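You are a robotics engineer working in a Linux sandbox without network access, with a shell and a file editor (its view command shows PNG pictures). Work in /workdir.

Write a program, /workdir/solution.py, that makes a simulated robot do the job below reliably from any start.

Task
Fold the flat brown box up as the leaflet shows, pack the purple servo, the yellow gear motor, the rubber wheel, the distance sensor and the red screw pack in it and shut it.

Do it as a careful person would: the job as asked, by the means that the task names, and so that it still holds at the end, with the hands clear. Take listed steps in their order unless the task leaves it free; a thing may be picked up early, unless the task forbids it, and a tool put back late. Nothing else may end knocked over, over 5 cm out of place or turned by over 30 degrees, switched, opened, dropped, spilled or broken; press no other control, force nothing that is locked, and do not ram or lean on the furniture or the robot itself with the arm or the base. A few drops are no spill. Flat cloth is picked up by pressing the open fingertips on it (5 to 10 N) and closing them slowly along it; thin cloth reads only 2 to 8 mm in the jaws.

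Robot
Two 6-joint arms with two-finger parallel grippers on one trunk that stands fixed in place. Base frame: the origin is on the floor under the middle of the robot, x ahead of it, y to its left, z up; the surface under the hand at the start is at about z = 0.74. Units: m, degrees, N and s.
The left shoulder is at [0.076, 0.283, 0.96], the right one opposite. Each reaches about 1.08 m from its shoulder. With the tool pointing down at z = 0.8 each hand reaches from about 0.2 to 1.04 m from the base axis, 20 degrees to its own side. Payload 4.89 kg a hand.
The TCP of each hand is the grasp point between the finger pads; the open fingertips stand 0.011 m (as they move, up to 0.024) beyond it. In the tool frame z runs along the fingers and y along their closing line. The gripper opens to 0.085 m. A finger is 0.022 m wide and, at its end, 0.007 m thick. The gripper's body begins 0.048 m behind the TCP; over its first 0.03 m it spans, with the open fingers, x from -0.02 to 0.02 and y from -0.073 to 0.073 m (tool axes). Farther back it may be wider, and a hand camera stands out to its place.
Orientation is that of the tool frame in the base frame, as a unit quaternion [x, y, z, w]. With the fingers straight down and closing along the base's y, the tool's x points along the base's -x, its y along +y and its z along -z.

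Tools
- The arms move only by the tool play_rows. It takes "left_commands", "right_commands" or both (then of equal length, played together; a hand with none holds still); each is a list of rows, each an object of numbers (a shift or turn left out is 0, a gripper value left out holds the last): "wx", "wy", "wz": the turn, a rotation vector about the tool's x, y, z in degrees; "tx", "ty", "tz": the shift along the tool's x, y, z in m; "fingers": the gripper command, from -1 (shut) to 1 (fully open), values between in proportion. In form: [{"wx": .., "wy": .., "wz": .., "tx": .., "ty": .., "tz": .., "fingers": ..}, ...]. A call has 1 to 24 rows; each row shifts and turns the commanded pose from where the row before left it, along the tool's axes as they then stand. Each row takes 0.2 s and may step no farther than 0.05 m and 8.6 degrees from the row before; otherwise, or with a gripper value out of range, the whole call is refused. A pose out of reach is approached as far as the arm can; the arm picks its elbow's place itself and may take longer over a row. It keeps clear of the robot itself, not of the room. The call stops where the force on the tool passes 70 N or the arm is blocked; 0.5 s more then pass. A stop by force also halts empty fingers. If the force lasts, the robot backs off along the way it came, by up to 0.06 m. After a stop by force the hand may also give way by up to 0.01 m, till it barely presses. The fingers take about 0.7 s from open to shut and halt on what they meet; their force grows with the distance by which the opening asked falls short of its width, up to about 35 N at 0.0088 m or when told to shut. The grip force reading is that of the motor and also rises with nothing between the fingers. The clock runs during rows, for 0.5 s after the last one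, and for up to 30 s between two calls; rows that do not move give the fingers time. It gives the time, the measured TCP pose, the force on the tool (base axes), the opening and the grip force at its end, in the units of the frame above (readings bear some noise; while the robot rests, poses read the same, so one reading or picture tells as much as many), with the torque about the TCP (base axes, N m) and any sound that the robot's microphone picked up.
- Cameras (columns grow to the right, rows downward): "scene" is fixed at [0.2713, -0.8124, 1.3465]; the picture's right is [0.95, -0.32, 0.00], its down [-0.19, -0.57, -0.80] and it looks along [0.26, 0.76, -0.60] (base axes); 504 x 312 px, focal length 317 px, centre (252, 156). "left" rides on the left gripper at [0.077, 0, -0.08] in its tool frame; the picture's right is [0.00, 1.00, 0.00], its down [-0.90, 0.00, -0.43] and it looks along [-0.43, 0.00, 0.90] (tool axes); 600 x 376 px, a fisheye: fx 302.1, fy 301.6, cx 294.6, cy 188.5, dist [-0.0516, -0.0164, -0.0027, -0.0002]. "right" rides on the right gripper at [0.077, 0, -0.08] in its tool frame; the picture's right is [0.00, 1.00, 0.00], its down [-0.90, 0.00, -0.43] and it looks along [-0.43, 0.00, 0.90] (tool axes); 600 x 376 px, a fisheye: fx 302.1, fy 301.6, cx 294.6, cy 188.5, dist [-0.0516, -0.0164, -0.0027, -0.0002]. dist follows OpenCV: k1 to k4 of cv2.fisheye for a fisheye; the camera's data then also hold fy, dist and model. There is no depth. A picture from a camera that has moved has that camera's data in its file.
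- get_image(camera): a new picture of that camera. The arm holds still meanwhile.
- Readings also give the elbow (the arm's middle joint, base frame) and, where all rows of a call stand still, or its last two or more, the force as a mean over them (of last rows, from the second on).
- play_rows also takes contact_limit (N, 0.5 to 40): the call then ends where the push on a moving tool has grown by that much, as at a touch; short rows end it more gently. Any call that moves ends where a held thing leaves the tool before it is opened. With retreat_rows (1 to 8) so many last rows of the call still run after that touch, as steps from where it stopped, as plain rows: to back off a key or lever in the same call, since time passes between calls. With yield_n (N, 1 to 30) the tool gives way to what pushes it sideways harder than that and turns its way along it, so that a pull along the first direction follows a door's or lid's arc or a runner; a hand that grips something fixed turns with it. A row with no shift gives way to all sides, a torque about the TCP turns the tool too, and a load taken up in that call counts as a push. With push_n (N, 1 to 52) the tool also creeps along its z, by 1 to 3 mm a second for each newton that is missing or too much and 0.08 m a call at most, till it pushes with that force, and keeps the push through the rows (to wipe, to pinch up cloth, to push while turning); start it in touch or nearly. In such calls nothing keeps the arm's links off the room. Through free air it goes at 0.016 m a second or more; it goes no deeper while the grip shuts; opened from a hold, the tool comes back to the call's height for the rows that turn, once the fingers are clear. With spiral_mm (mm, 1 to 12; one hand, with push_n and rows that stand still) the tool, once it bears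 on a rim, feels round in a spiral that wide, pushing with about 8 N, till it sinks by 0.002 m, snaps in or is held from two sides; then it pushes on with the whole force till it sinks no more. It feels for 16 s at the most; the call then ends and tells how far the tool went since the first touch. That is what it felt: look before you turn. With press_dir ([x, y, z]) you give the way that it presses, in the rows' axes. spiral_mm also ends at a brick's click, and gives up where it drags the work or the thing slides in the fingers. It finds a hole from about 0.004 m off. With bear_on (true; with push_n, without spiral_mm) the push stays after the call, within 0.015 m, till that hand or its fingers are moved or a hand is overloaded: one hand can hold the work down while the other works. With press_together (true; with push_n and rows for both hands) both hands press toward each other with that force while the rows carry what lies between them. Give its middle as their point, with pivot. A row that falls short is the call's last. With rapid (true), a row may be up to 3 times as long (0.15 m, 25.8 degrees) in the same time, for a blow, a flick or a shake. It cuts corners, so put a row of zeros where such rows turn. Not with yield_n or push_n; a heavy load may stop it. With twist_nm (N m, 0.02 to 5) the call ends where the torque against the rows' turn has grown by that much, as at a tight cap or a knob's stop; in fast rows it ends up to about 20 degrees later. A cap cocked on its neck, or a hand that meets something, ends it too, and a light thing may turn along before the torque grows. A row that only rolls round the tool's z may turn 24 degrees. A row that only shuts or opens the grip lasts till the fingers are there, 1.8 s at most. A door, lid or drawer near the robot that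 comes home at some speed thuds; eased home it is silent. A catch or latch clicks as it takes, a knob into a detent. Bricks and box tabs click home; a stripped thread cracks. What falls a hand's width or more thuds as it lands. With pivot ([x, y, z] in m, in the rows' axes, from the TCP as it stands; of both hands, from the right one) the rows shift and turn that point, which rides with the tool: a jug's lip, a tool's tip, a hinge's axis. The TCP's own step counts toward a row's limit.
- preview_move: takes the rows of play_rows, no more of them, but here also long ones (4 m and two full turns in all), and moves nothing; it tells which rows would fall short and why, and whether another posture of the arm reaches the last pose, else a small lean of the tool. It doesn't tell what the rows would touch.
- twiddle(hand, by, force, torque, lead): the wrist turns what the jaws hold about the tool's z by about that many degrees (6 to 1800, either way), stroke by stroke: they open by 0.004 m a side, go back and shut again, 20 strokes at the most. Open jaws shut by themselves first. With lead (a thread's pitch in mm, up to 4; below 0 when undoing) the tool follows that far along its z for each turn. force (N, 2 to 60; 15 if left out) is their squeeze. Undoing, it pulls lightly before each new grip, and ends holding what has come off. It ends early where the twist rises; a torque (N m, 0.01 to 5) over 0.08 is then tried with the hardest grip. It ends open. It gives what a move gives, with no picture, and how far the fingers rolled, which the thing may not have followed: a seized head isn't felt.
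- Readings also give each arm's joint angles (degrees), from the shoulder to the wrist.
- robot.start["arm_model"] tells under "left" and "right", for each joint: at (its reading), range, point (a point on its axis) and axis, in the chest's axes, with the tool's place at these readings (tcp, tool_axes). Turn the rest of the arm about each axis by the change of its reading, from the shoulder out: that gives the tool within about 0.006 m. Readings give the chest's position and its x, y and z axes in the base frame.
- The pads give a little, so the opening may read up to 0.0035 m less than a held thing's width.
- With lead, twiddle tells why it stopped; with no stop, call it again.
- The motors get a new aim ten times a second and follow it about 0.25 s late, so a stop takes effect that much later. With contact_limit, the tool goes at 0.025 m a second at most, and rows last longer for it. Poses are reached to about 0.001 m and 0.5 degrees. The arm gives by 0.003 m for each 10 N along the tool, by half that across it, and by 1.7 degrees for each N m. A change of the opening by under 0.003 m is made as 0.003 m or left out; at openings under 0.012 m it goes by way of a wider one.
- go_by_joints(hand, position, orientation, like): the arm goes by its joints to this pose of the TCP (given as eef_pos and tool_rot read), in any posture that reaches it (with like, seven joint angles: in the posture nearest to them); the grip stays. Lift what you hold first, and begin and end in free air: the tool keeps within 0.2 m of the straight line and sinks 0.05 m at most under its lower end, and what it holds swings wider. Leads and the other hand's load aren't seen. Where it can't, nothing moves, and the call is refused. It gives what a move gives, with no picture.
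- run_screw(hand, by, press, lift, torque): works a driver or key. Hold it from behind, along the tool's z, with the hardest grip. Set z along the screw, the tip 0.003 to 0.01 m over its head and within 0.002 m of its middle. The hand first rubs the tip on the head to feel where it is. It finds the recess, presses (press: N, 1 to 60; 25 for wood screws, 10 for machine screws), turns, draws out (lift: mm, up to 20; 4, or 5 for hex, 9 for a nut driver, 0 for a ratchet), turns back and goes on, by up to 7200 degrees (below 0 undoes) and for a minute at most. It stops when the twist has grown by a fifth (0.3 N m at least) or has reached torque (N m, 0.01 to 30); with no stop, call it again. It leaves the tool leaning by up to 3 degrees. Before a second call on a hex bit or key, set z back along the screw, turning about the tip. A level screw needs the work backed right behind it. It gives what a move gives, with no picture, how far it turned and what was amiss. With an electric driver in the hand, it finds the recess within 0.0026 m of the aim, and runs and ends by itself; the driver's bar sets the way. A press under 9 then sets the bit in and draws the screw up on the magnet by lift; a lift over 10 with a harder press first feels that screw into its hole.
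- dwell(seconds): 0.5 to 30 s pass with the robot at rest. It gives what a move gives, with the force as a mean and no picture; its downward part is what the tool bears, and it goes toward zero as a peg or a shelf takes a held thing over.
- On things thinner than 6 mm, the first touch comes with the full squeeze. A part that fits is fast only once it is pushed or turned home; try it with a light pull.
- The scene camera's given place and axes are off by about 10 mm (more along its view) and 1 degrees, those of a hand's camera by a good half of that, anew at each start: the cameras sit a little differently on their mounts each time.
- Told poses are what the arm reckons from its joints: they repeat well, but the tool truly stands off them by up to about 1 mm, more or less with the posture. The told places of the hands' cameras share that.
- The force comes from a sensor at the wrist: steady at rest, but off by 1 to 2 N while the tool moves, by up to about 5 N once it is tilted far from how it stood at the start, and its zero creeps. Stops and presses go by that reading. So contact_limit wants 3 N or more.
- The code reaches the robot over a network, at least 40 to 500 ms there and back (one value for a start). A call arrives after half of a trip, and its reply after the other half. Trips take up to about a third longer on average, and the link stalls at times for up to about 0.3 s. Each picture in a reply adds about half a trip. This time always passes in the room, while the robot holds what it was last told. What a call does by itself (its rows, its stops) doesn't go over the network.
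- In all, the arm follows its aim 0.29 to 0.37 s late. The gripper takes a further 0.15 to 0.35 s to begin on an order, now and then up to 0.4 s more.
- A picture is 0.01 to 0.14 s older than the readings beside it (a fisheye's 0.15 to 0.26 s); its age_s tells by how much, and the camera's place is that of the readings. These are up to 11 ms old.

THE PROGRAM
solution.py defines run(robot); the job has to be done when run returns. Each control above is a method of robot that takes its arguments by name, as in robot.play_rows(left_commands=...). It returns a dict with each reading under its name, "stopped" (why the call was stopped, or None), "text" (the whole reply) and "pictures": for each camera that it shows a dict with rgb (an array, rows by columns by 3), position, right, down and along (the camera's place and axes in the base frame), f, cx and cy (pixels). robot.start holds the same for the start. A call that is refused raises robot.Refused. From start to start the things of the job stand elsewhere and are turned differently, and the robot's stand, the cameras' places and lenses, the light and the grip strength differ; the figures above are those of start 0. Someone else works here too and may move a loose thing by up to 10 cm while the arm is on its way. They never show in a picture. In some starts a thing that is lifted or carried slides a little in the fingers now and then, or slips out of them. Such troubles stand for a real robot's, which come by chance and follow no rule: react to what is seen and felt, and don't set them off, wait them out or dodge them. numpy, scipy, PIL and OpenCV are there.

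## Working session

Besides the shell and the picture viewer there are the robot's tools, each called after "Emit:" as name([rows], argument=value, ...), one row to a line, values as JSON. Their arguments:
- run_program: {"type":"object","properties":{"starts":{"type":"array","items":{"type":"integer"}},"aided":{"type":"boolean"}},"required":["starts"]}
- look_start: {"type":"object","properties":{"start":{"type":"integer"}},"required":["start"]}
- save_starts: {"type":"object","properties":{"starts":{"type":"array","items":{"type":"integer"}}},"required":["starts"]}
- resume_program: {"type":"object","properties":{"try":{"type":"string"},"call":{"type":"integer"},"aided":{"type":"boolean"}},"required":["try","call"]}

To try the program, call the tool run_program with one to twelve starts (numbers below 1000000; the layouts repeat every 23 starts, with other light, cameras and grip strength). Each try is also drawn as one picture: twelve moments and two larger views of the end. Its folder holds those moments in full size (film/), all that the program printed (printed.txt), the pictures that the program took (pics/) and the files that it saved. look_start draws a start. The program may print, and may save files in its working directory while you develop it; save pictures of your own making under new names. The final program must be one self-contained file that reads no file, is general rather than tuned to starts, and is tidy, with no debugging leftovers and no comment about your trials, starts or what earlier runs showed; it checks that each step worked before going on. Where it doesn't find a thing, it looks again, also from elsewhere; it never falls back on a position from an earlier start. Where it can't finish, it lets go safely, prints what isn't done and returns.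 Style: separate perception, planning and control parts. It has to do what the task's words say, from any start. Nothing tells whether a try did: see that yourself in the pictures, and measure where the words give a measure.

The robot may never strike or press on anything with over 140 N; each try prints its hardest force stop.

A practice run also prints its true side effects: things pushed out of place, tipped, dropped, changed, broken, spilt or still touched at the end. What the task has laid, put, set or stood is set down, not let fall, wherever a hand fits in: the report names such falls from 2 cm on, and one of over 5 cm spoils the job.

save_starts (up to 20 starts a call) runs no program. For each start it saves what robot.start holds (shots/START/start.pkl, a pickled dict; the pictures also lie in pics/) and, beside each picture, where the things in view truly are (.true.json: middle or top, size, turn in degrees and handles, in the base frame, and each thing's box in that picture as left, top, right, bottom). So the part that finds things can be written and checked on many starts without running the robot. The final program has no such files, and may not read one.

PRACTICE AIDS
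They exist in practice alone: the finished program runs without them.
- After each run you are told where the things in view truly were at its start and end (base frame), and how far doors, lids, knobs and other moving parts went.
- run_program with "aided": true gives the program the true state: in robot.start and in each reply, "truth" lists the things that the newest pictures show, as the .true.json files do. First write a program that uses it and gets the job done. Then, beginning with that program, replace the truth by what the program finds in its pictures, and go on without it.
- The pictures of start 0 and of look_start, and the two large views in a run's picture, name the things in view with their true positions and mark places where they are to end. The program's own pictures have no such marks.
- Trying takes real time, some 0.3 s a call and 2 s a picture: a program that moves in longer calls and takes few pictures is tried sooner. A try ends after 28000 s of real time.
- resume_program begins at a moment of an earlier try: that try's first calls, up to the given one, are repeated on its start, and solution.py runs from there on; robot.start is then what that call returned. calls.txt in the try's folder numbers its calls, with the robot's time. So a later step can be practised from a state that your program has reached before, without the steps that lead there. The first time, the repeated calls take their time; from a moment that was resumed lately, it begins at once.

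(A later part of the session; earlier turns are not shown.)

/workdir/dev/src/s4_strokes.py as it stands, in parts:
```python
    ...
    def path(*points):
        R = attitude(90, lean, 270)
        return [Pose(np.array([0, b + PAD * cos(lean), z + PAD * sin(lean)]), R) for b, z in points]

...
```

Emit:
run_program(starts=[393,394,396,397,398,399,400,401,402,403,404,405])

```text
start 393: the program ran to its end; ended at 1247 s after 573 calls; force stops 0; side effects: none; picture: runs/095_start393/film.png
truly, at the start (base frame, m): flat brown box middle [0.632, -0.138, 0.741], turned -123.0 degrees; purple servo middle [0.573, 0.095, 0.75], turned 143.0 degrees; flat brown box inside top [0.634, -0.139, 0.743], turned -123.0 degrees; yellow gear motor middle [0.389, -0.02, 0.749], turned 55.0 degrees; rubber wheel middle [0.444, 0.041, 0.749], turned -108.0 degrees; distance sensor middle [0.752, 0.115, 0.749], turned 61.0 degrees; red screw pack middle [0.625, 0.193, 0.749], turned -120.0 degrees; flat brown box right side middle [0.57, -0.233, 0.741], turned to -0.0 degrees (shut 90.0, open 0.0); flat brown box left front ear middle [0.6, 0.018, 0.741], turned to -0.0 degrees (shut 90.0, open 0.0); flat brown box right back ear middle [0.664, -0.295, 0.741], turned to 0.0 degrees (shut 90.0, open 0.0); flat brown box right front ear middle [0.476, -0.171, 0.741], turned to -0.0 degrees (shut 90.0, open 0.0); flat brown box inner wall middle [0.488, -0.043, 0.741], turned to -0.0 degrees (shut 90.0, open 0.0); flat brown box back wall middle [0.727, -0.201, 0.741], turned to -0.0 degrees (shut 90.0, open 0.0); flat brown box wall top middle [0.513, -0.059, 0.741], turned to -0.0 degrees (shut 90.0, open 0.0); flat brown box front wall middle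 [0.538, -0.076, 0.741], turned to -0.0 degrees (shut 90.0, open 0.0); flat brown box right lid wing middle [0.763, -0.348, 0.741], turned to 0.0 degrees (shut 90.0, open 0.0)
truly, at the end (base frame, m): door lever middle [0.644, 0.589, 1.021], turned to -0.0 degrees (shut 0.0, open 40.0); door middle [0.44, 0.793, 0.999], turned to 0.0 degrees (shut 0.0, open 100.0)
truly, parts that move: flat brown box right side turns from 90 (shut) to 0 (open) degrees: -0 at the start, -0 to 160.5 on the way, 89.3 at the end; flat brown box left front ear turns from 90 (shut) to 0 (open) degrees: -0 at the start, -45.6 to 145.3 on the way, 89.6 at the end; flat brown box right back ear turns from 90 (shut) to 0 (open) degrees: 0 at the start, -74 to 168.6 on the way, 89.8 at the end; flat brown box right front ear turns from 90 (shut) to 0 (open) degrees: -0 at the start, -74 to 142.3 on the way, 89.6 at the end; flat brown box inner wall turns from 90 (shut) to 0 (open) degrees: -0 at the start, -0 to 108.4 on the way, 95.9 at the end; flat brown box back wall turns from 90 (shut) to 0 (open) degrees: -0 at the start, -0.2 to 90.5 on the way, 90.2 at the end; flat brown box wall top turns from 90 (shut) to 0 (open) degrees: -0 at the start, -0 to 127 on the way, 83.2 at the end; flat brown box front wall turns from 90 (shut) to 0 (open) degrees: -0 at the start, -0 to 90.5 on the way, 89.5 at the end
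The box is folded, packed and shut.

start 394: the program ran to its end; ended at 1097 s after 555 calls; force stops 0; side effects: none; picture: runs/095_start394/film.png
truly, at the start (base frame, m): flat brown box middle [0.437, -0.19, 0.741], turned 160.0 degrees; purple servo middle [0.299, 0.079, 0.75], turned -141.0 degrees; flat brown box inside top [0.437, -0.191, 0.743], turned 160.0 degrees; yellow gear motor middle [0.526, 0.159, 0.749], turned 7.0 degrees; rubber wheel middle [0.384, 0.111, 0.749], turned -125.0 degrees; distance sensor middle [0.684, -0.036, 0.749], turned -44.0 degrees; red screw pack middle [0.616, 0.077, 0.749], turned -167.0 degrees; door lever middle [0.972, 0.361, 1.021], turned to -0.0 degrees (shut 0.0, open 40.0); box leaflet middle [0.786, -0.393, 0.873], turned -94.0 degrees; flat brown box left side middle [0.544, -0.228, 0.741], turned to -0.0 degrees (shut 90.0, open 0.0); flat brown box left back ear middle [0.505, -0.334, 0.741], turned to 0.0 degrees (shut 90.0, open 0.0); flat brown box left front ear middle [0.582, -0.123, 0.741], turned to -0.0 degrees (shut 90.0, open 0.0); flat brown box back wall middle [0.399, -0.296, 0.741], turned to -0.0 degrees (shut 90.0, open 0.0); flat brown box left lid wing middle [0.457, -0.436, 0.741], turned to 0.0 degrees (shut 90.0, open 0.0); flat brown box front wall middle [0.476, -0.083, 0.741], turned to -0.0 degrees (shut 90.0, open 0.0); flat brown box wall top middle [0.486, -0.055, 0.741], turned to -0.0 degrees (shut 90.0, open 0.0)
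truly, at the end (base frame, m): 
truly, parts that move: door lever turns from 0 (shut) to 40 (open) degrees: -0 at the start, -0 to -0 on the way, -0 at the end; flat brown box left side turns from 90 (shut) to 0 (open) degrees: -0 at the start, -0 to 150.6 on the way, 89.4 at the end; flat brown box left back ear turns from 90 (shut) to 0 (open) degrees: 0 at the start, -37.5 to 169 on the way, 89.7 at the end; flat brown box left front ear turns from 90 (shut) to 0 (open) degrees: -0 at the start, -37.6 to 143.4 on the way, 89.6 at the end; flat brown box back wall turns from 90 (shut) to 0 (open) degrees: -0 at the start, -0.2 to 90.5 on the way, 90.1 at the end; flat brown box left lid wing turns from 90 (shut) to 0 (open) degrees: 0 at the start, 0 to 172 on the way, 90.6 at the end; flat brown box front wall turns from 90 (shut) to 0 (open) degrees: -0 at the start, -0 to 89.9 on the way, 89.5 at the end; flat brown box wall top turns from 90 (shut) to 0 (open) degrees: -0 at the start, -0 to 127.4 on the way, 82.8 at the end
The box is folded, packed and shut.

start 396: the program ran to its end; ended at 1106 s after 553 calls; force stops 0; side effects: none; picture: runs/095_start396/film.png
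truly, at the start (base frame, m): flat brown box middle [0.46, -0.107, 0.741], turned 175.0 degrees; purple servo middle [0.454, 0.155, 0.75], turned 118.0 degrees; flat brown box inside top [0.46, -0.108, 0.743], turned 175.0 degrees; yellow gear motor middle [0.686, 0.105, 0.749], turned 116.0 degrees; rubber wheel middle [0.651, -0.064, 0.749], turned 118.0 degrees; distance sensor middle [0.569, 0.145, 0.749], turned -106.0 degrees; red screw pack middle [0.767, 0.035, 0.749], turned 118.0 degrees; flat brown box left side middle [0.573, -0.117, 0.741], turned to -0.0 degrees (shut 90.0, open 0.0); flat brown box left back ear middle [0.562, -0.229, 0.741], turned to 0.0 degrees (shut 90.0, open 0.0); flat brown box back wall middle [0.45, -0.219, 0.741], turned to -0.0 degrees (shut 90.0, open 0.0); flat brown box left front ear middle [0.584, -0.005, 0.741], turned to -0.0 degrees (shut 90.0, open 0.0); flat brown box front wall middle [0.471, 0.006, 0.741], turned to -0.0 degrees (shut 90.0, open 0.0); flat brown box inner wall middle [0.477, 0.065, 0.741], turned to -0.0 degrees (shut 90.0, open 0.0); flat brown box left lid wing middle [0.541, -0.34, 0.741], turned to 0.0 degrees (shut 90.0, open 0.0); flat brown box lid middle [0.439, -0.327, 0.741], turned to 0.0 degrees (shut 90.0, open 0.0); flat brown box right side middle [0.348, -0.096, 0.741], turned to -0.0 degrees (shut 90.0, open 0.0)
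truly, at the end (base frame, m): flat brown box middle [0.45, -0.074, 0.741], turned 177.0 degrees
truly, parts that move: flat brown box left side turns from 90 (shut) to 0 (open) degrees: -0 at the start, -0 to 151.4 on the way, 89.4 at the end; flat brown box left back ear turns from 90 (shut) to 0 (open) degrees: 0 at the start, -40.5 to 167.6 on the way, 89.7 at the end; flat brown box back wall turns from 90 (shut) to 0 (open) degrees: -0 at the start, -0.2 to 90.5 on the way, 90.1 at the end; flat brown box left front ear turns from 90 (shut) to 0 (open) degrees: -0 at the start, -40.6 to 141.6 on the way, 89.6 at the end; flat brown box front wall turns from 90 (shut) to 0 (open) degrees: -0 at the start, -0 to 90.9 on the way, 89.5 at the end; flat brown box inner wall turns from 90 (shut) to 0 (open) degrees: -0 at the start, -0 to 109.2 on the way, 96.8 at the end; flat brown box left lid wing turns from 90 (shut) to 0 (open) degrees: 0 at the start, 0 to 172 on the way, 90.7 at the end; flat brown box lid turns from 90 (shut) to 0 (open) degrees: 0 at the start, -0.3 to 91.5 on the way, 91.5 at the end
The box is folded, packed and shut.

start 397: the program ran to its end; ended at 1185 s after 574 calls; force stops 0; side effects: none; picture: runs/095_start397/film.png
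truly, at the start (base frame, m): flat brown box middle [0.364, -0.032, 0.741], turned 175.0 degrees; purple servo middle [0.323, 0.213, 0.75], turned 119.0 degrees; flat brown box inside top [0.364, -0.033, 0.743], turned 175.0 degrees; yellow gear motor middle [0.414, 0.222, 0.749], turned -1.0 degrees; rubber wheel middle [0.62, 0.165, 0.749], turned -113.0 degrees; distance sensor middle [0.545, 0.166, 0.749], turned -15.0 degrees; red screw pack middle [0.615, -0.037, 0.749], turned -104.0 degrees; flat brown box left back ear middle [0.467, -0.154, 0.741], turned to 0.0 degrees (shut 90.0, open 0.0); flat brown box left side middle [0.477, -0.042, 0.741], turned to -0.0 degrees (shut 90.0, open 0.0); box leaflet middle [0.805, -0.186, 0.873], turned -91.0 degrees; flat brown box left lid wing middle [0.446, -0.265, 0.741], turned to 0.0 degrees (shut 90.0, open 0.0); flat brown box left front ear middle [0.487, 0.07, 0.741], turned to -0.0 degrees (shut 90.0, open 0.0); flat brown box back wall middle [0.354, -0.144, 0.741], turned to -0.0 degrees (shut 90.0, open 0.0); flat brown box inner wall middle [0.38, 0.14, 0.741], turned to -0.0 degrees (shut 90.0, open 0.0); flat brown box lid middle [0.344, -0.252, 0.741], turned to 0.0 degrees (shut 90.0, open 0.0); flat brown box front wall middle [0.374, 0.081, 0.741], turned to -0.0 degrees (shut 90.0, open 0.0)
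truly, at the end (base frame, m): 
truly, parts that move: flat brown box left back ear turns from 90 (shut) to 0 (open) degrees: 0 at the start, -43 to 169.8 on the way, 90 at the end; flat brown box left side turns from 90 (shut) to 0 (open) degrees: -0 at the start, -0 to 152.2 on the way, 89.3 at the end; flat brown box left lid wing turns from 90 (shut) to 0 (open) degrees: 0 at the start, 0 to 172 on the way, 91.2 at the end; flat brown box left front ear turns from 90 (shut) to 0 (open) degrees: -0 at the start, -43.1 to 142.7 on the way, 89.6 at the end; flat brown box back wall turns from 90 (shut) to 0 (open) degrees: -0 at the start, -0.2 to 90.5 on the way, 90.3 at the end; flat brown box inner wall turns from 90 (shut) to 0 (open) degrees: -0 at the start, -0 to 104.5 on the way, 96.5 at the end; flat brown box lid turns from 90 (shut) to 0 (open) degrees: 0 at the start, -0.2 to 90.9 on the way, 90.9 at the end; flat brown box front wall turns from 90 (shut) to 0 (open) degrees: -0 at the start, -0 to 90.6 on the way, 89.5 at the end
The box is folded, packed and shut.

start 398: the program ran to its end; ended at 1141 s after 544 calls; force stops 0; side effects: none; picture: runs/095_start398/film.png
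truly, at the start (base frame, m): flat brown box middle [0.494, -0.218, 0.741], turned 171.0 degrees; purple servo middle [0.347, 0.114, 0.75], turned 153.0 degrees; flat brown box inside top [0.493, -0.22, 0.743], turned 171.0 degrees; yellow gear motor middle [0.431, 0.073, 0.749], turned -85.0 degrees; rubber wheel middle [0.577, 0.101, 0.749], turned 137.0 degrees; distance sensor middle [0.662, 0.108, 0.749], turned 122.0 degrees; red screw pack middle [0.68, -0.008, 0.749], turned -166.0 degrees; box leaflet middle [0.829, -0.413, 0.873], turned -81.0 degrees; flat brown box left side middle [0.606, -0.235, 0.741], turned to -0.0 degrees (shut 90.0, open 0.0); flat brown box left back ear middle [0.588, -0.347, 0.741], turned to 0.0 degrees (shut 90.0, open 0.0); flat brown box left front ear middle [0.622, -0.124, 0.741], turned to -0.0 degrees (shut 90.0, open 0.0); flat brown box left lid wing middle [0.561, -0.456, 0.741], turned to 0.0 degrees (shut 90.0, open 0.0); flat brown box back wall middle [0.477, -0.33, 0.741], turned to -0.0 degrees (shut 90.0, open 0.0); flat brown box inner wall middle [0.52, -0.048, 0.741], turned to -0.0 degrees (shut 90.0, open 0.0); door lever middle [1.022, 0.362, 1.021], turned to -0.0 degrees (shut 0.0, open 40.0); flat brown box wall top middle [0.515, -0.077, 0.741], turned to -0.0 degrees (shut 90.0, open 0.0)
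truly, at the end (base frame, m): 
truly, parts that move: flat brown box left side turns from 90 (shut) to 0 (open) degrees: -0 at the start, -0 to 149.9 on the way, 89.3 at the end; flat brown box left back ear turns from 90 (shut) to 0 (open) degrees: 0 at the start, -35.3 to 167.7 on the way, 90 at the end; flat brown box left front ear turns from 90 (shut) to 0 (open) degrees: -0 at the start, -35.3 to 143 on the way, 89.6 at the end; flat brown box left lid wing turns from 90 (shut) to 0 (open) degrees: 0 at the start, 0 to 172 on the way, 91.4 at the end; flat brown box back wall turns from 90 (shut) to 0 (open) degrees: -0 at the start, -0.2 to 90.5 on the way, 90.3 at the end; flat brown box inner wall turns from 90 (shut) to 0 (open) degrees: -0 at the start, -0 to 108.9 on the way, 96.4 at the end; door lever turns from 0 (shut) to 40 (open) degrees: -0 at the start, -0 to -0 on the way, -0 at the end; flat brown box wall top turns from 90 (shut) to 0 (open) degrees: -0 at the start, -0 to 129.7 on the way, 82.8 at the end
The box is folded, packed and shut.

start 399: the program ran to its end; ended at 1139 s after 549 calls; force stops 0; side effects: none; picture: runs/095_start399/film.png
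truly, at the start (base frame, m): flat brown box middle [0.44, -0.162, 0.741], turned 157.0 degrees; purple servo middle [0.355, 0.093, 0.75], turned 132.0 degrees; flat brown box inside top [0.439, -0.164, 0.743], turned 157.0 degrees; yellow gear motor middle [0.698, 0.088, 0.749], turned -170.0 degrees; rubber wheel middle [0.478, 0.092, 0.749], turned -9.0 degrees; distance sensor middle [0.553, 0.143, 0.749], turned -68.0 degrees; red screw pack middle [0.684, 0.007, 0.749], turned 21.0 degrees; box leaflet middle [0.713, -0.357, 0.873], turned -98.0 degrees; flat brown box left back ear middle [0.499, -0.31, 0.741], turned to 0.0 degrees (shut 90.0, open 0.0); flat brown box left side middle [0.543, -0.207, 0.741], turned to -0.0 degrees (shut 90.0, open 0.0); door lever middle [0.972, 0.412, 1.021], turned to -0.0 degrees (shut 0.0, open 40.0); flat brown box left front ear middle [0.588, -0.104, 0.741], turned to -0.0 degrees (shut 90.0, open 0.0); flat brown box left lid wing middle [0.444, -0.409, 0.741], turned to 0.0 degrees (shut 90.0, open 0.0); flat brown box back wall middle [0.395, -0.266, 0.741], turned to -0.0 degrees (shut 90.0, open 0.0); flat brown box lid middle [0.352, -0.365, 0.741], turned to 0.0 degrees (shut 90.0, open 0.0); flat brown box front wall middle [0.484, -0.058, 0.741], turned to -0.0 degrees (shut 90.0, open 0.0)
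truly, at the end (base frame, m): 
truly, parts that move: flat brown box left back ear turns from 90 (shut) to 0 (open) degrees: 0 at the start, -41.1 to 169.6 on the way, 89.8 at the end; flat brown box left side turns from 90 (shut) to 0 (open) degrees: -0 at the start, -0 to 151.6 on the way, 89.5 at the end; door lever turns from 0 (shut) to 40 (open) degrees: -0 at the start, -0 to -0 on the way, -0 at the end; flat brown box left front ear turns from 90 (shut) to 0 (open) degrees: -0 at the start, -41.1 to 144.8 on the way, 89.6 at the end; flat brown box left lid wing turns from 90 (shut) to 0 (open) degrees: 0 at the start, 0 to 172 on the way, 91.2 at the end; flat brown box back wall turns from 90 (shut) to 0 (open) degrees: -0 at the start, -0.2 to 90.5 on the way, 90.3 at the end; flat brown box lid turns from 90 (shut) to 0 (open) degrees: 0 at the start, -0.1 to 92 on the way, 92 at the end; flat brown box front wall turns from 90 (shut) to 0 (open) degrees: -0 at the start, -0 to 90.2 on the way, 89.5 at the end
The box is folded, packed and shut.

start 400: the program ran to its end; ended at 1137 s after 570 calls; force stops 0; side effects: none; picture: runs/095_start400/film.png
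truly, at the start (base frame, m): flat brown box middle [0.449, -0.128, 0.741], turned -174.0 degrees; purple servo middle [0.331, 0.21, 0.75], turned -54.0 degrees; flat brown box inside top [0.449, -0.129, 0.743], turned -174.0 degrees; yellow gear motor middle [0.604, 0.075, 0.749], turned 154.0 degrees; rubber wheel middle [0.312, 0.073, 0.749], turned 165.0 degrees; distance sensor middle [0.451, 0.136, 0.749], turned -159.0 degrees; red screw pack middle [0.661, -0.015, 0.749], turned -1.0 degrees; flat brown box left back ear middle [0.572, -0.229, 0.741], turned to 0.0 degrees (shut 90.0, open 0.0); flat brown box left side middle [0.562, -0.117, 0.741], turned to -0.0 degrees (shut 90.0, open 0.0); flat brown box back wall middle [0.46, -0.24, 0.741], turned to -0.0 degrees (shut 90.0, open 0.0); flat brown box left lid wing middle [0.573, -0.341, 0.741], turned to 0.0 degrees (shut 90.0, open 0.0); flat brown box lid middle [0.47, -0.348, 0.741], turned to 0.0 degrees (shut 90.0, open 0.0); box leaflet middle [0.729, -0.348, 0.873], turned -87.0 degrees; flat brown box left front ear middle [0.551, -0.005, 0.741], turned to -0.0 degrees (shut 90.0, open 0.0); flat brown box right back ear middle [0.347, -0.251, 0.741], turned to 0.0 degrees (shut 90.0, open 0.0); flat brown box front wall middle [0.438, -0.015, 0.741], turned to -0.0 degrees (shut 90.0, open 0.0)
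truly, at the end (base frame, m): 
truly, parts that move: flat brown box left back ear turns from 90 (shut) to 0 (open) degrees: 0 at the start, -39.7 to 168 on the way, 89.6 at the end; flat brown box left side turns from 90 (shut) to 0 (open) degrees: -0 at the start, -0 to 151.2 on the way, 89.4 at the end; flat brown box back wall turns from 90 (shut) to 0 (open) degrees: -0 at the start, -0.2 to 90.5 on the way, 90 at the end; flat brown box left lid wing turns from 90 (shut) to 0 (open) degrees: 0 at the start, 0 to 172 on the way, 91.3 at the end; flat brown box lid turns from 90 (shut) to 0 (open) degrees: 0 at the start, -0.2 to 91.7 on the way, 91.7 at the end; flat brown box left front ear turns from 90 (shut) to 0 (open) degrees: -0 at the start, -39.7 to 142.5 on the way, 89.6 at the end; flat brown box right back ear turns from 90 (shut) to 0 (open) degrees: 0 at the start, -71.5 to 170.1 on the way, 89.6 at the end; flat brown box front wall turns from 90 (shut) to 0 (open) degrees: -0 at the start, -0 to 90.4 on the way, 89.5 at the end
The box is folded, packed and shut.

start 401: the program ran to its end; ended at 1201 s after 585 calls; force stops 0; side effects: none; picture: runs/095_start401/film.png
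truly, at the start (base frame, m): flat brown box middle [0.322, -0.077, 0.741], turned 179.0 degrees; purple servo middle [0.274, 0.184, 0.75], turned 111.0 degrees; flat brown box inside top [0.322, -0.078, 0.743], turned 179.0 degrees; yellow gear motor middle [0.432, 0.153, 0.749], turned 166.0 degrees; rubber wheel middle [0.536, 0.118, 0.749], turned -12.0 degrees; distance sensor middle [0.527, 0.188, 0.749], turned 56.0 degrees; red screw pack middle [0.612, 0.099, 0.749], turned 82.0 degrees; box leaflet middle [0.699, -0.22, 0.873], turned -74.0 degrees; door lever middle [0.922, 0.461, 1.021], turned to -0.0 degrees (shut 0.0, open 40.0); flat brown box left side middle [0.436, -0.078, 0.741], turned to -0.0 degrees (shut 90.0, open 0.0); flat brown box left front ear middle [0.436, 0.035, 0.741], turned to -0.0 degrees (shut 90.0, open 0.0); flat brown box left back ear middle [0.434, -0.19, 0.741], turned to 0.0 degrees (shut 90.0, open 0.0); flat brown box left lid wing middle [0.423, -0.302, 0.741], turned to 0.0 degrees (shut 90.0, open 0.0); flat brown box front wall middle [0.323, 0.037, 0.741], turned to -0.0 degrees (shut 90.0, open 0.0); flat brown box back wall middle [0.321, -0.19, 0.741], turned to -0.0 degrees (shut 90.0, open 0.0); flat brown box wall top middle [0.324, 0.066, 0.741], turned to -0.0 degrees (shut 90.0, open 0.0)
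truly, at the end (base frame, m): 
truly, parts that move: door lever turns from 0 (shut) to 40 (open) degrees: -0 at the start, -0 to -0 on the way, -0 at the end; flat brown box left side turns from 90 (shut) to 0 (open) degrees: -0 at the start, -0 to 153.7 on the way, 89.4 at the end; flat brown box left front ear turns from 90 (shut) to 0 (open) degrees: -0 at the start, -48.8 to 146.7 on the way, 89.6 at the end; flat brown box left back ear turns from 90 (shut) to 0 (open) degrees: 0 at the start, -48.7 to 168.3 on the way, 90 at the end; flat brown box left lid wing turns from 90 (shut) to 0 (open) degrees: 0 at the start, 0 to 172 on the way, 91.2 at the end; flat brown box front wall turns from 90 (shut) to 0 (open) degrees: -0 at the start, -0 to 92.3 on the way, 89.5 at the end; flat brown box back wall turns from 90 (shut) to 0 (open) degrees: -0 at the start, -0.2 to 90.5 on the way, 90.3 at the end; flat brown box wall top turns from 90 (shut) to 0 (open) degrees: -0 at the start, -0 to 131.8 on the way, 82.3 at the end
The box is folded, packed and shut.

start 402: the program ran to its end; ended at 1096 s after 569 calls; force stops 0; side effects: none; picture: runs/095_start402/film.png
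truly, at the start (base frame, m): flat brown box middle [0.4, -0.16, 0.741], turned -178.0 degrees; purple servo middle [0.317, 0.118, 0.75], turned -63.0 degrees; flat brown box inside top [0.4, -0.161, 0.743], turned -178.0 degrees; yellow gear motor middle [0.473, 0.101, 0.749], turned 174.0 degrees; rubber wheel middle [0.602, -0.039, 0.749], turned -151.0 degrees; distance sensor middle [0.46, 0.175, 0.749], turned -20.0 degrees; red screw pack middle [0.62, 0.137, 0.749], turned 42.0 degrees; flat brown box left side middle [0.513, -0.156, 0.741], turned to -0.0 degrees (shut 90.0, open 0.0); flat brown box left back ear middle [0.516, -0.268, 0.741], turned to 0.0 degrees (shut 90.0, open 0.0); flat brown box back wall middle [0.404, -0.273, 0.741], turned to -0.0 degrees (shut 90.0, open 0.0); flat brown box left front ear middle [0.509, -0.043, 0.741], turned to -0.0 degrees (shut 90.0, open 0.0); box leaflet middle [0.708, -0.365, 0.873], turned -76.0 degrees; door lever middle [0.922, 0.411, 1.021], turned to -0.0 degrees (shut 0.0, open 40.0); flat brown box left lid wing middle [0.51, -0.381, 0.741], turned to 0.0 degrees (shut 90.0, open 0.0); flat brown box front wall middle [0.396, -0.046, 0.741], turned to -0.0 degrees (shut 90.0, open 0.0); flat brown box wall top middle [0.395, -0.016, 0.741], turned to -0.0 degrees (shut 90.0, open 0.0)
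truly, at the end (base frame, m): box leaflet middle [0.708, -0.365, 0.873], turned -76.0 degrees
truly, parts that move: flat brown box left side turns from 90 (shut) to 0 (open) degrees: -0 at the start, -0 to 152 on the way, 89.7 at the end; flat brown box left back ear turns from 90 (shut) to 0 (open) degrees: 0 at the start, -42.3 to 170.4 on the way, 89.6 at the end; flat brown box back wall turns from 90 (shut) to 0 (open) degrees: -0 at the start, -0.2 to 90.5 on the way, 89.5 at the end; flat brown box left front ear turns from 90 (shut) to 0 (open) degrees: -0 at the start, -42.3 to 143.6 on the way, 89.6 at the end; door lever turns from 0 (shut) to 40 (open) degrees: -0 at the start, -0 to -0 on the way, -0 at the end; flat brown box left lid wing turns from 90 (shut) to 0 (open) degrees: 0 at the start, 0 to 172 on the way, 90.8 at the end; flat brown box front wall turns from 90 (shut) to 0 (open) degrees: -0 at the start, -0 to 90 on the way, 89.5 at the end; flat brown box wall top turns from 90 (shut) to 0 (open) degrees: -0 at the start, -0 to 130.1 on the way, 83.4 at the end
The box is folded, packed and shut.

start 403: the program ran to its end; ended at 1097 s after 554 calls; force stops 0; side effects: none; picture: runs/095_start403/film.png
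truly, at the start (base frame, m): flat brown box middle [0.438, -0.157, 0.741], turned 165.0 degrees; purple servo middle [0.497, 0.144, 0.75], turned -21.0 degrees; flat brown box inside top [0.437, -0.158, 0.743], turned 165.0 degrees; yellow gear motor middle [0.709, -0.033, 0.749], turned 47.0 degrees; rubber wheel middle [0.599, 0.062, 0.749], turned 18.0 degrees; distance sensor middle [0.617, 0.17, 0.749], turned -25.0 degrees; red screw pack middle [0.691, 0.053, 0.749], turned -166.0 degrees; flat brown box left back ear middle [0.519, -0.294, 0.741], turned to 0.0 degrees (shut 90.0, open 0.0); flat brown box left side middle [0.547, -0.185, 0.741], turned to -0.0 degrees (shut 90.0, open 0.0); flat brown box left lid wing middle [0.48, -0.4, 0.741], turned to 0.0 degrees (shut 90.0, open 0.0); flat brown box back wall middle [0.409, -0.266, 0.741], turned to -0.0 degrees (shut 90.0, open 0.0); box leaflet middle [0.827, -0.313, 0.873], turned -86.0 degrees; door lever middle [1.022, 0.411, 1.021], turned to -0.0 degrees (shut 0.0, open 40.0); flat brown box left front ear middle [0.575, -0.076, 0.741], turned to -0.0 degrees (shut 90.0, open 0.0); flat brown box lid middle [0.382, -0.371, 0.741], turned to 0.0 degrees (shut 90.0, open 0.0); flat brown box front wall middle [0.466, -0.047, 0.741], turned to -0.0 degrees (shut 90.0, open 0.0)
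truly, at the end (base frame, m): 
truly, parts that move: flat brown box left back ear turns from 90 (shut) to 0 (open) degrees: 0 at the start, -37.9 to 169.2 on the way, 90 at the end; flat brown box left side turns from 90 (shut) to 0 (open) degrees: -0 at the start, -0 to 150.7 on the way, 89.3 at the end; flat brown box left lid wing turns from 90 (shut) to 0 (open) degrees: 0 at the start, 0 to 172 on the way, 90.4 at the end; flat brown box back wall turns from 90 (shut) to 0 (open) degrees: -0 at the start, -0.2 to 90.5 on the way, 90.3 at the end; door lever turns from 0 (shut) to 40 (open) degrees: -0 at the start, -0 to -0 on the way, -0 at the end; flat brown box left front ear turns from 90 (shut) to 0 (open) degrees: -0 at the start, -37.9 to 141.4 on the way, 89.6 at the end; flat brown box lid turns from 90 (shut) to 0 (open) degrees: 0 at the start, -0.6 to 90.6 on the way, 90.6 at the end; flat brown box front wall turns from 90 (shut) to 0 (open) degrees: -0 at the start, -0 to 90 on the way, 89.5 at the end
The box is folded, packed and shut.

start 404: the program ran to its end; ended at 1196 s after 554 calls; force stops 0; side effects: none; picture: runs/095_start404/film.png
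truly, at the start (base frame, m): flat brown box middle [0.47, -0.079, 0.741], turned 175.0 degrees; purple servo middle [0.475, 0.191, 0.75], turned 64.0 degrees; flat brown box inside top [0.47, -0.081, 0.743], turned 175.0 degrees; yellow gear motor middle [0.332, 0.11, 0.749], turned -148.0 degrees; rubber wheel middle [0.554, 0.172, 0.749], turned -102.0 degrees; distance sensor middle [0.689, 0.067, 0.749], turned -23.0 degrees; red screw pack middle [0.647, 0.138, 0.749], turned -177.0 degrees; flat brown box left back ear middle [0.572, -0.202, 0.741], turned to 0.0 degrees (shut 90.0, open 0.0); flat brown box back wall middle [0.46, -0.192, 0.741], turned to -0.0 degrees (shut 90.0, open 0.0); flat brown box left side middle [0.583, -0.09, 0.741], turned to -0.0 degrees (shut 90.0, open 0.0); flat brown box left lid wing middle [0.551, -0.312, 0.741], turned to 0.0 degrees (shut 90.0, open 0.0); flat brown box lid middle [0.45, -0.299, 0.741], turned to 0.0 degrees (shut 90.0, open 0.0); box leaflet middle [0.742, -0.321, 0.873], turned -90.0 degrees; flat brown box right back ear middle [0.347, -0.181, 0.741], turned to 0.0 degrees (shut 90.0, open 0.0); flat brown box right side middle [0.357, -0.069, 0.741], turned to -0.0 degrees (shut 90.0, open 0.0); flat brown box left front ear middle [0.593, 0.023, 0.741], turned to -0.0 degrees (shut 90.0, open 0.0)
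truly, at the end (base frame, m): 
truly, parts that move: flat brown box left back ear turns from 90 (shut) to 0 (open) degrees: 0 at the start, -39 to 168.5 on the way, 89.8 at the end; flat brown box back wall turns from 90 (shut) to 0 (open) degrees: -0 at the start, -0.2 to 90.5 on the way, 90.3 at the end; flat brown box left side turns from 90 (shut) to 0 (open) degrees: -0 at the start, -0 to 150.9 on the way, 89.4 at the end; flat brown box left lid wing turns from 90 (shut) to 0 (open) degrees: 0 at the start, 0 to 172 on the way, 92 at the end; flat brown box lid turns from 90 (shut) to 0 (open) degrees: 0 at the start, -0.2 to 91.5 on the way, 91.5 at the end; flat brown box right back ear turns from 90 (shut) to 0 (open) degrees: 0 at the start, -73.9 to 169.3 on the way, 89.8 at the end; flat brown box right side turns from 90 (shut) to 0 (open) degrees: -0 at the start, -0 to 160.4 on the way, 89.4 at the end; flat brown box left front ear turns from 90 (shut) to 0 (open) degrees: -0 at the start, -39 to 140.4 on the way, 89.6 at the end
The box is folded, packed and shut.

start 405: the program ran to its end; ended at 1072 s after 532 calls; force stops 0; side effects: none; picture: runs/095_start405/film.png
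truly, at the start (base frame, m): flat brown box middle [0.484, -0.104, 0.741], turned -171.0 degrees; purple servo middle [0.376, 0.144, 0.75], turned -121.0 degrees; flat brown box inside top [0.484, -0.106, 0.743], turned -171.0 degrees; yellow gear motor middle [0.446, 0.158, 0.749], turned -82.0 degrees; rubber wheel middle [0.663, 0.051, 0.749], turned 17.0 degrees; distance sensor middle [0.721, -0.106, 0.749], turned -45.0 degrees; red screw pack middle [0.563, 0.155, 0.749], turned 103.0 degrees; flat brown box back wall middle [0.502, -0.216, 0.741], turned to -0.0 degrees (shut 90.0, open 0.0); flat brown box left back ear middle [0.613, -0.197, 0.741], turned to 0.0 degrees (shut 90.0, open 0.0); flat brown box lid middle [0.519, -0.322, 0.741], turned to 0.0 degrees (shut 90.0, open 0.0); flat brown box left side middle [0.596, -0.086, 0.741], turned to -0.0 degrees (shut 90.0, open 0.0); flat brown box right back ear middle [0.39, -0.233, 0.741], turned to 0.0 degrees (shut 90.0, open 0.0); flat brown box left lid wing middle [0.621, -0.309, 0.741], turned to 0.0 degrees (shut 90.0, open 0.0); flat brown box right side middle [0.372, -0.122, 0.741], turned to -0.0 degrees (shut 90.0, open 0.0); flat brown box right lid wing middle [0.418, -0.342, 0.741], turned to 0.0 degrees (shut 90.0, open 0.0); flat brown box front wall middle [0.466, 0.008, 0.741], turned to -0.0 degrees (shut 90.0, open 0.0)
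truly, at the end (base frame, m): 
truly, parts that move: flat brown box back wall turns from 90 (shut) to 0 (open) degrees: -0 at the start, -0.2 to 90.5 on the way, 90.3 at the end; flat brown box left back ear turns from 90 (shut) to 0 (open) degrees: 0 at the start, -40.2 to 170.8 on the way, 90 at the end; flat brown box lid turns from 90 (shut) to 0 (open) degrees: 0 at the start, -0.5 to 91.5 on the way, 91.5 at the end; flat brown box left side turns from 90 (shut) to 0 (open) degrees: -0 at the start, -0 to 151.3 on the way, 89.4 at the end; flat brown box right back ear turns from 90 (shut) to 0 (open) degrees: 0 at the start, -78.3 to 168 on the way, 89.8 at the end; flat brown box left lid wing turns from 90 (shut) to 0 (open) degrees: 0 at the start, 0 to 172 on the way, 91.7 at the end; flat brown box right side turns from 90 (shut) to 0 (open) degrees: -0 at the start, -0 to 161.5 on the way, 89.4 at the end; flat brown box right lid wing turns from 90 (shut) to 0 (open) degrees: 0 at the start, 0 to 172 on the way, 90.6 at the end
The box is folded, packed and shut.
```

```bash
cd /workdir; python3 - <<'E'
from PIL import Image, ImageDraw
import glob
ds=sorted(glob.glob('runs/095_*'))
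for h in range(2):
    W=Image.new('RGB',(960*2,300*3))
    for k,d in enumerate(ds[h*6:h*6+6]):
        im=Image.open(d+'/film.png').convert('RGB').crop((0,600,1280,1000)).resize((960,300),Image.LANCZOS)
        ImageDraw.Draw(im).text((4,4),d[-3:],fill=(255,255,0))
        W.paste(im,((k%2)*960,(k//2)*300))
    W.save(f'/tmp/e{h}.png')
E
ls runs/095_start405/pics | grep png | tail -50 | tr '\n' ' '; grep -n "def pack" -A60 solution.py | head -150
```

```text
399_left.png 400_right.png 403_scene.png 404_left.png 405_right.png 419_scene.png 420_left.png 421_right.png 426_left.png 433_scene.png 434_left.png 435_right.png 441_left.png 446_left.png 453_scene.png 454_left.png 455_right.png 461_left.png 464_left.png 470_scene.png 471_left.png 472_right.png 478_left.png 481_left.png 487_scene.png 488_left.png 489_right.png 495_left.png 499_left.png 507_scene.png 508_left.png 509_right.png 514_left.png 517_scene.png 520_left.png 521_right.png 524_left.png 525_right.png 529_scene.png 530_left.png 531_right.png 540_scene.png 541_left.png 542_right.png 553_scene.png 554_left.png 555_right.png 558_scene.png 559_left.png 560_right.png 1857:    def pack(self, name):
1858-        """A part that slips and falls into the box is taken up and set down again, if the jaws find room."""
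1859-        def step(_):
1860-            self.place(name, *self.pick(name))
1861-            return self.scene.is_packed(name)
1862-
1863-        try:
1864-            self.persist(step)
1865-        except Trouble:
1866-            if not self.scene.is_packed(name):
1867-                raise
1868-
1869-    # Shutting
1870-
1871-    def check_lid(self):
1872-        """Raises the lid again if it has been pressed down; the parts leave no room to hold the floor."""
1873-        self.go(PARK)
1874-        self.eyes.expect({name: self.scene.box.angles[name] for name in ("back wall", "lid")})
1875-        self.eyes.find_box(self.eyes.views(["scene"]) + self.look_from(overviews()[0]))
1876-        self.raise_lid(stops())
1877-
1878-    def shut(self):
1879-        task, failed = shut_task(), []
1880-
1881-        def step(_):
1882-            self.check_lid()
1883-            hand, stroke, aid = self.plan(task, failed)
1884-            failed.append((hand, stroke.legs[0][0].R))
1885-            self.steady(other(hand), aid)
1886-            self.hands.descend(hand, self.legs(stroke)[0][0])
1887-            self.hands.trace(hand, self.legs(stroke)[1], limit=25)
1888-            self.hands.trace(other(hand), self.legs(aid)[2])
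1889-            self.scene.box = self.scene.box.folded({"back wall": 90.0, "lid": 59.0})
1890-            self.eyes.watch_box()
1891-            self.eyes.expect({"back wall": 90, "lid": 90})
1892-            self.hands.trace(hand, self.legs(stroke)[1][-1:])
1893-            for tuck, lower in zip(self.legs(aid)[3:], self.legs(stroke)[2:]):
1894-                self.hands.trace(other(hand), tuck, 5.0, 25)
1895-                self.hands.trace(hand, lower, 3.0, 25)
1896-            self.hands.shift(hand, 15 * Z, 4.0)
1897-            for mover in HANDS:
1898-                self.hands.rise(mover, 2 * HOVER)
1899-            self.scene.box = self.scene.box.folded({"flap": 90.0})
1900-            return self.check(task, 0)
1901-
1902-        self.persist(step)
1903-        self.seat_lid()
1904-
1905-    def seat_lid(self):
1906-        """Only friction holds the lid, which may have come up a little at its front."""
1907-        cost, hand, stroke = self.planner.single(presses(), self.scene.box.frame, [])
1908-        if cost < np.inf and self.ready({hand: stroke}):
1909-            self.hands.follow(hand, [raised(self.legs(stroke)[0][0], TABLE + 75)], 20.0)
1910-            self.hands.follow(hand, self.legs(stroke)[0], 3.0, 8)
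1911-            self.hands.rise(hand)
1912-
1913-    def run(self):
1914-        steps = [("find the things", self.survey), ("fold the sides", self.fold_sides),
1915-                 ("turn the ears in", self.turn_ears_in), ("lock the front wall", self.fold_front),
1916-                 ("fold the wings, the flap and the back wall", self.fold_back),
1917-                 *((f"pack the {name}", functools.partial(self.pack, name)) for name in PARTS),
```

View /tmp/e0.png

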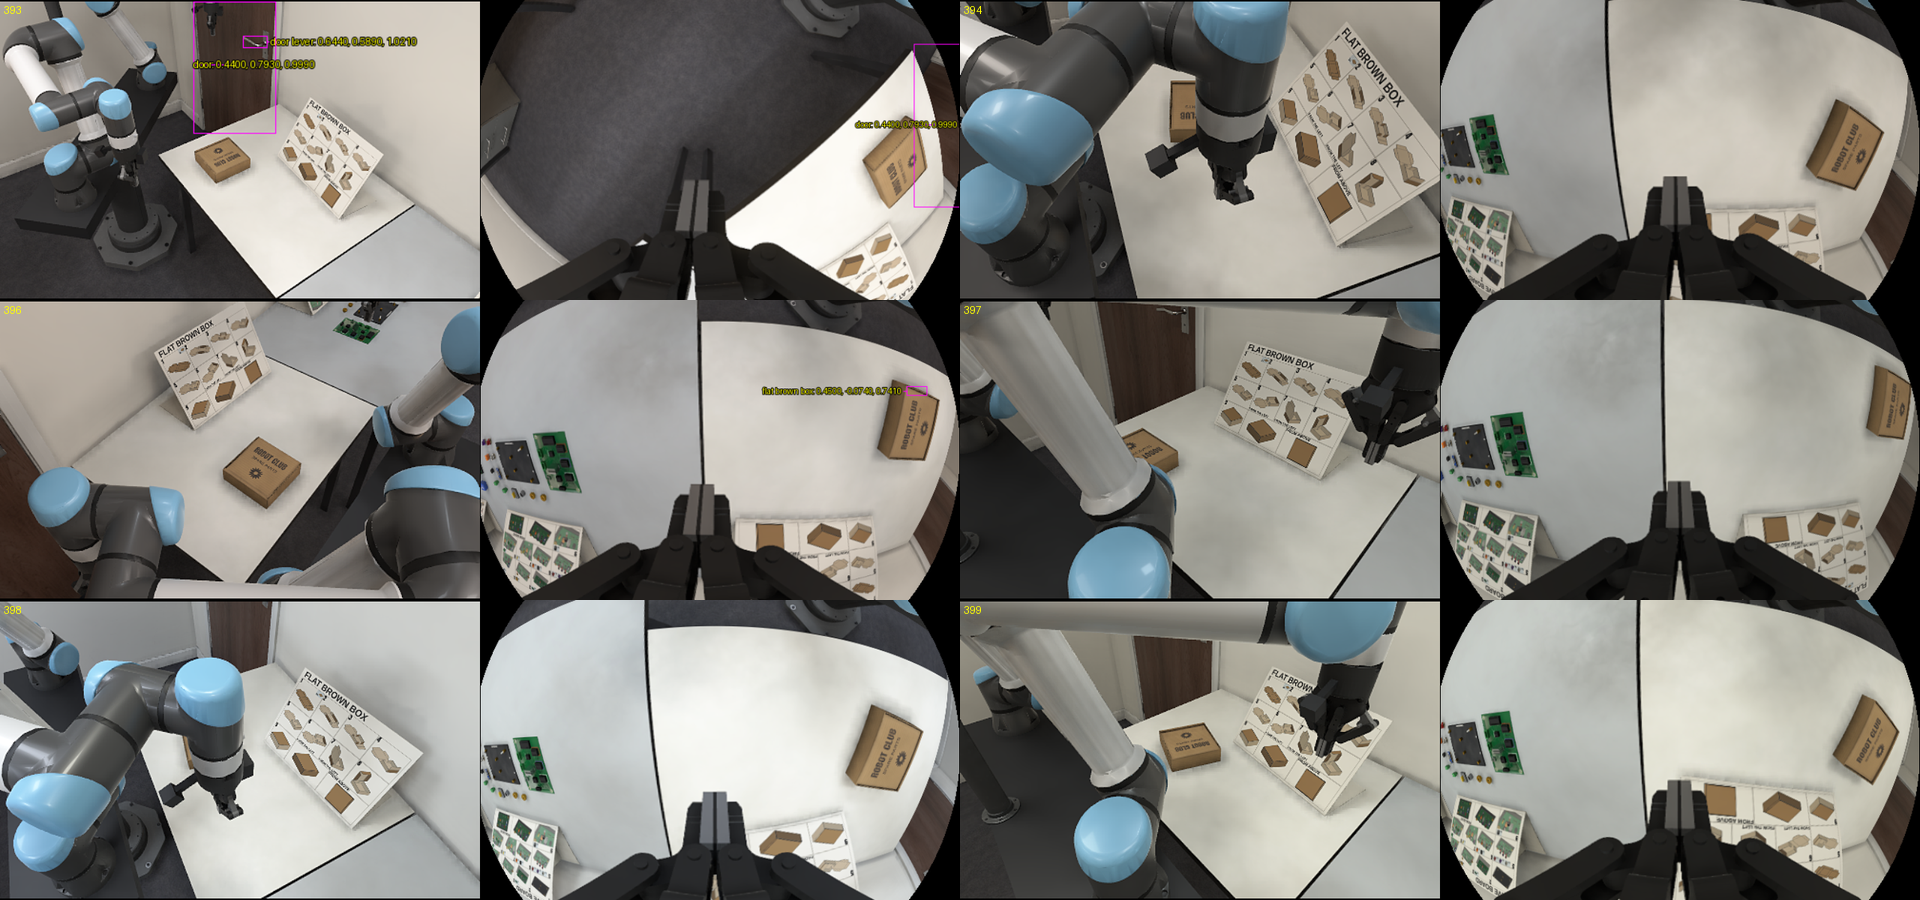

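View /tmp/e1.png

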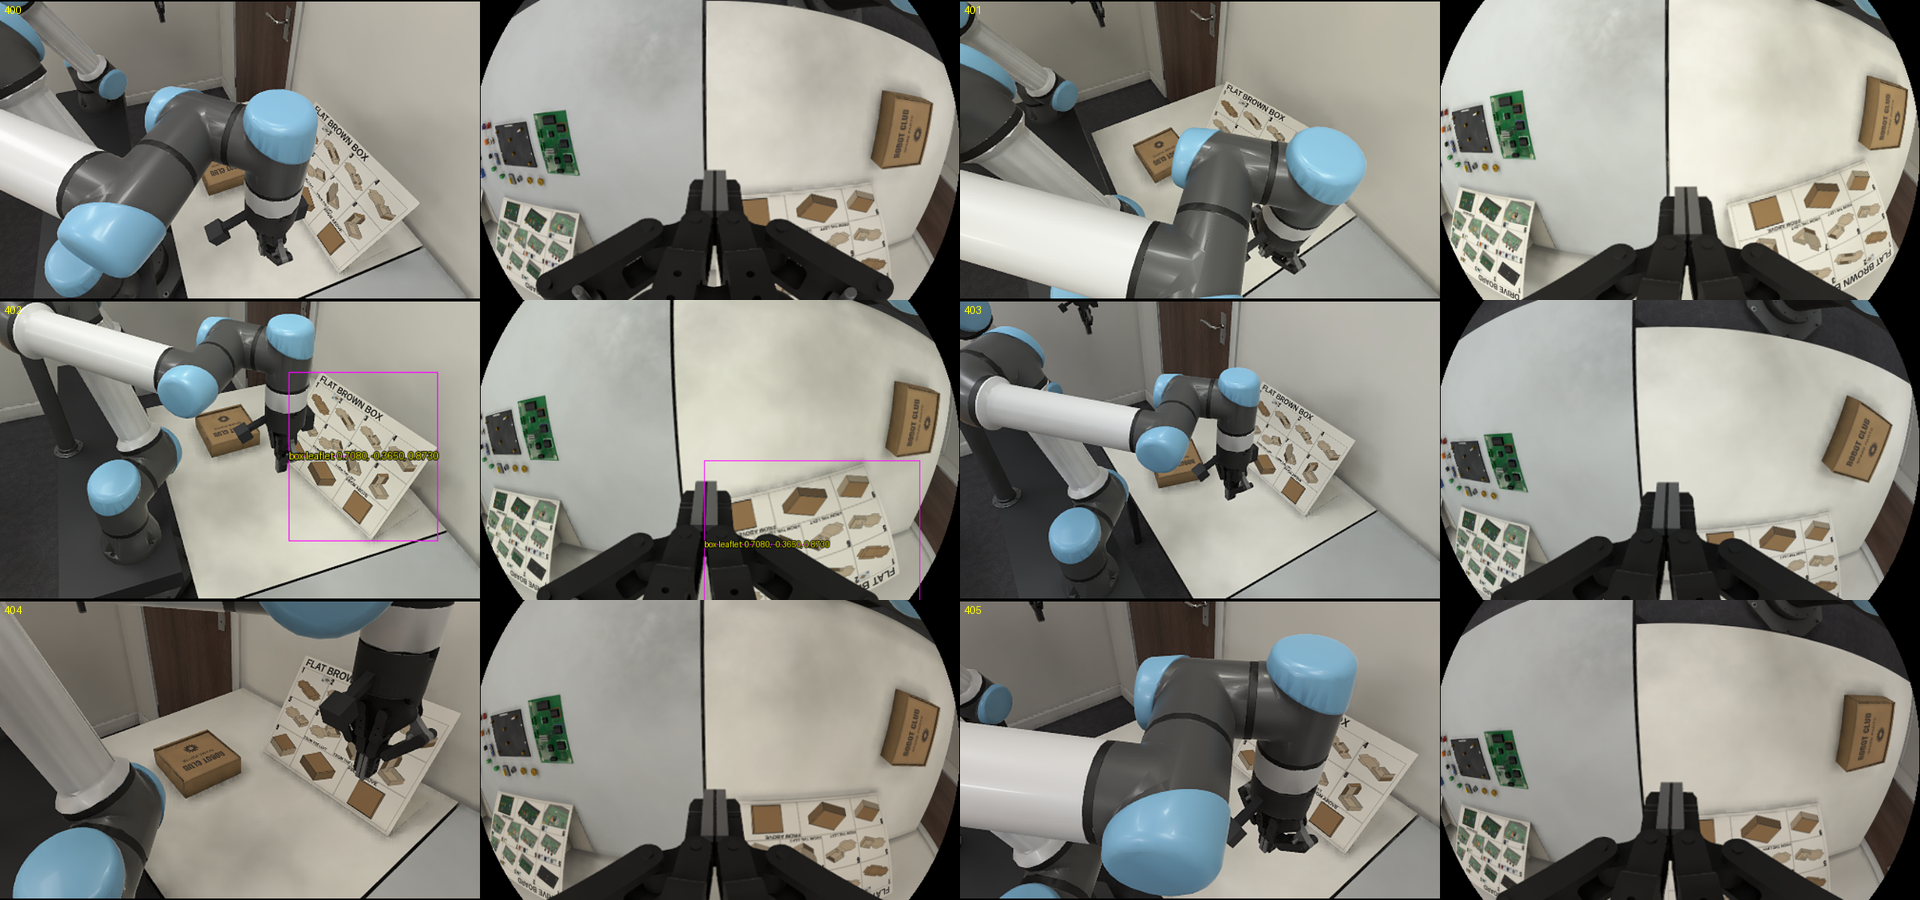

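```bash
cd /workdir; python3 - <<'E'
from PIL import Image, ImageDraw
import glob, cv2, numpy as np, os
for tag in ('094','095'):
    ds=sorted(glob.glob(f'runs/{tag}_*'))
    W=Image.new('RGB',(480*4,376*3))
    for k,d in enumerate(ds):
        ps=sorted(glob.glob(d+'/pics/*.png'), key=lambda p:int(os.path.basename(p).split('_')[0]))
        best=None
        for p in reversed([x for x in ps if 'scene' not in x]):
            h=cv2.cvtColor(cv2.imread(p),cv2.COLOR_BGR2HSV).astype(int)
            H,S,V=h[...,0],h[...,1],h[...,2]
            pur=((H>125)&(H<150)&(S>90)&(V>50))
            yel=((H>21)&(H<32)&(S>170)&(V>110))
            red=(((H>172)|(H<4))&(S>150)&(V>70))
            if min(pur.sum(),yel.sum(),red.sum())>90:
                best=p; ys,xs=np.nonzero(pur|yel|red); break
        cx,cy=int(np.median(xs)),int(np.median(ys))
        im=Image.open(best).convert('RGB').crop((cx-150,cy-117,cx+150,cy+118)).resize((480,376),Image.LANCZOS)
        ImageDraw.Draw(im).text((4,4),d[-3:]+' '+os.path.basename(best)+' of '+os.path.basename(ps[-1]),fill=(255,0,255))
        W.paste(im,((k%4)*480,(k//4)*376))
    W.save(f'/tmp/p{tag}.png')
E
```

```text
(no output)
```

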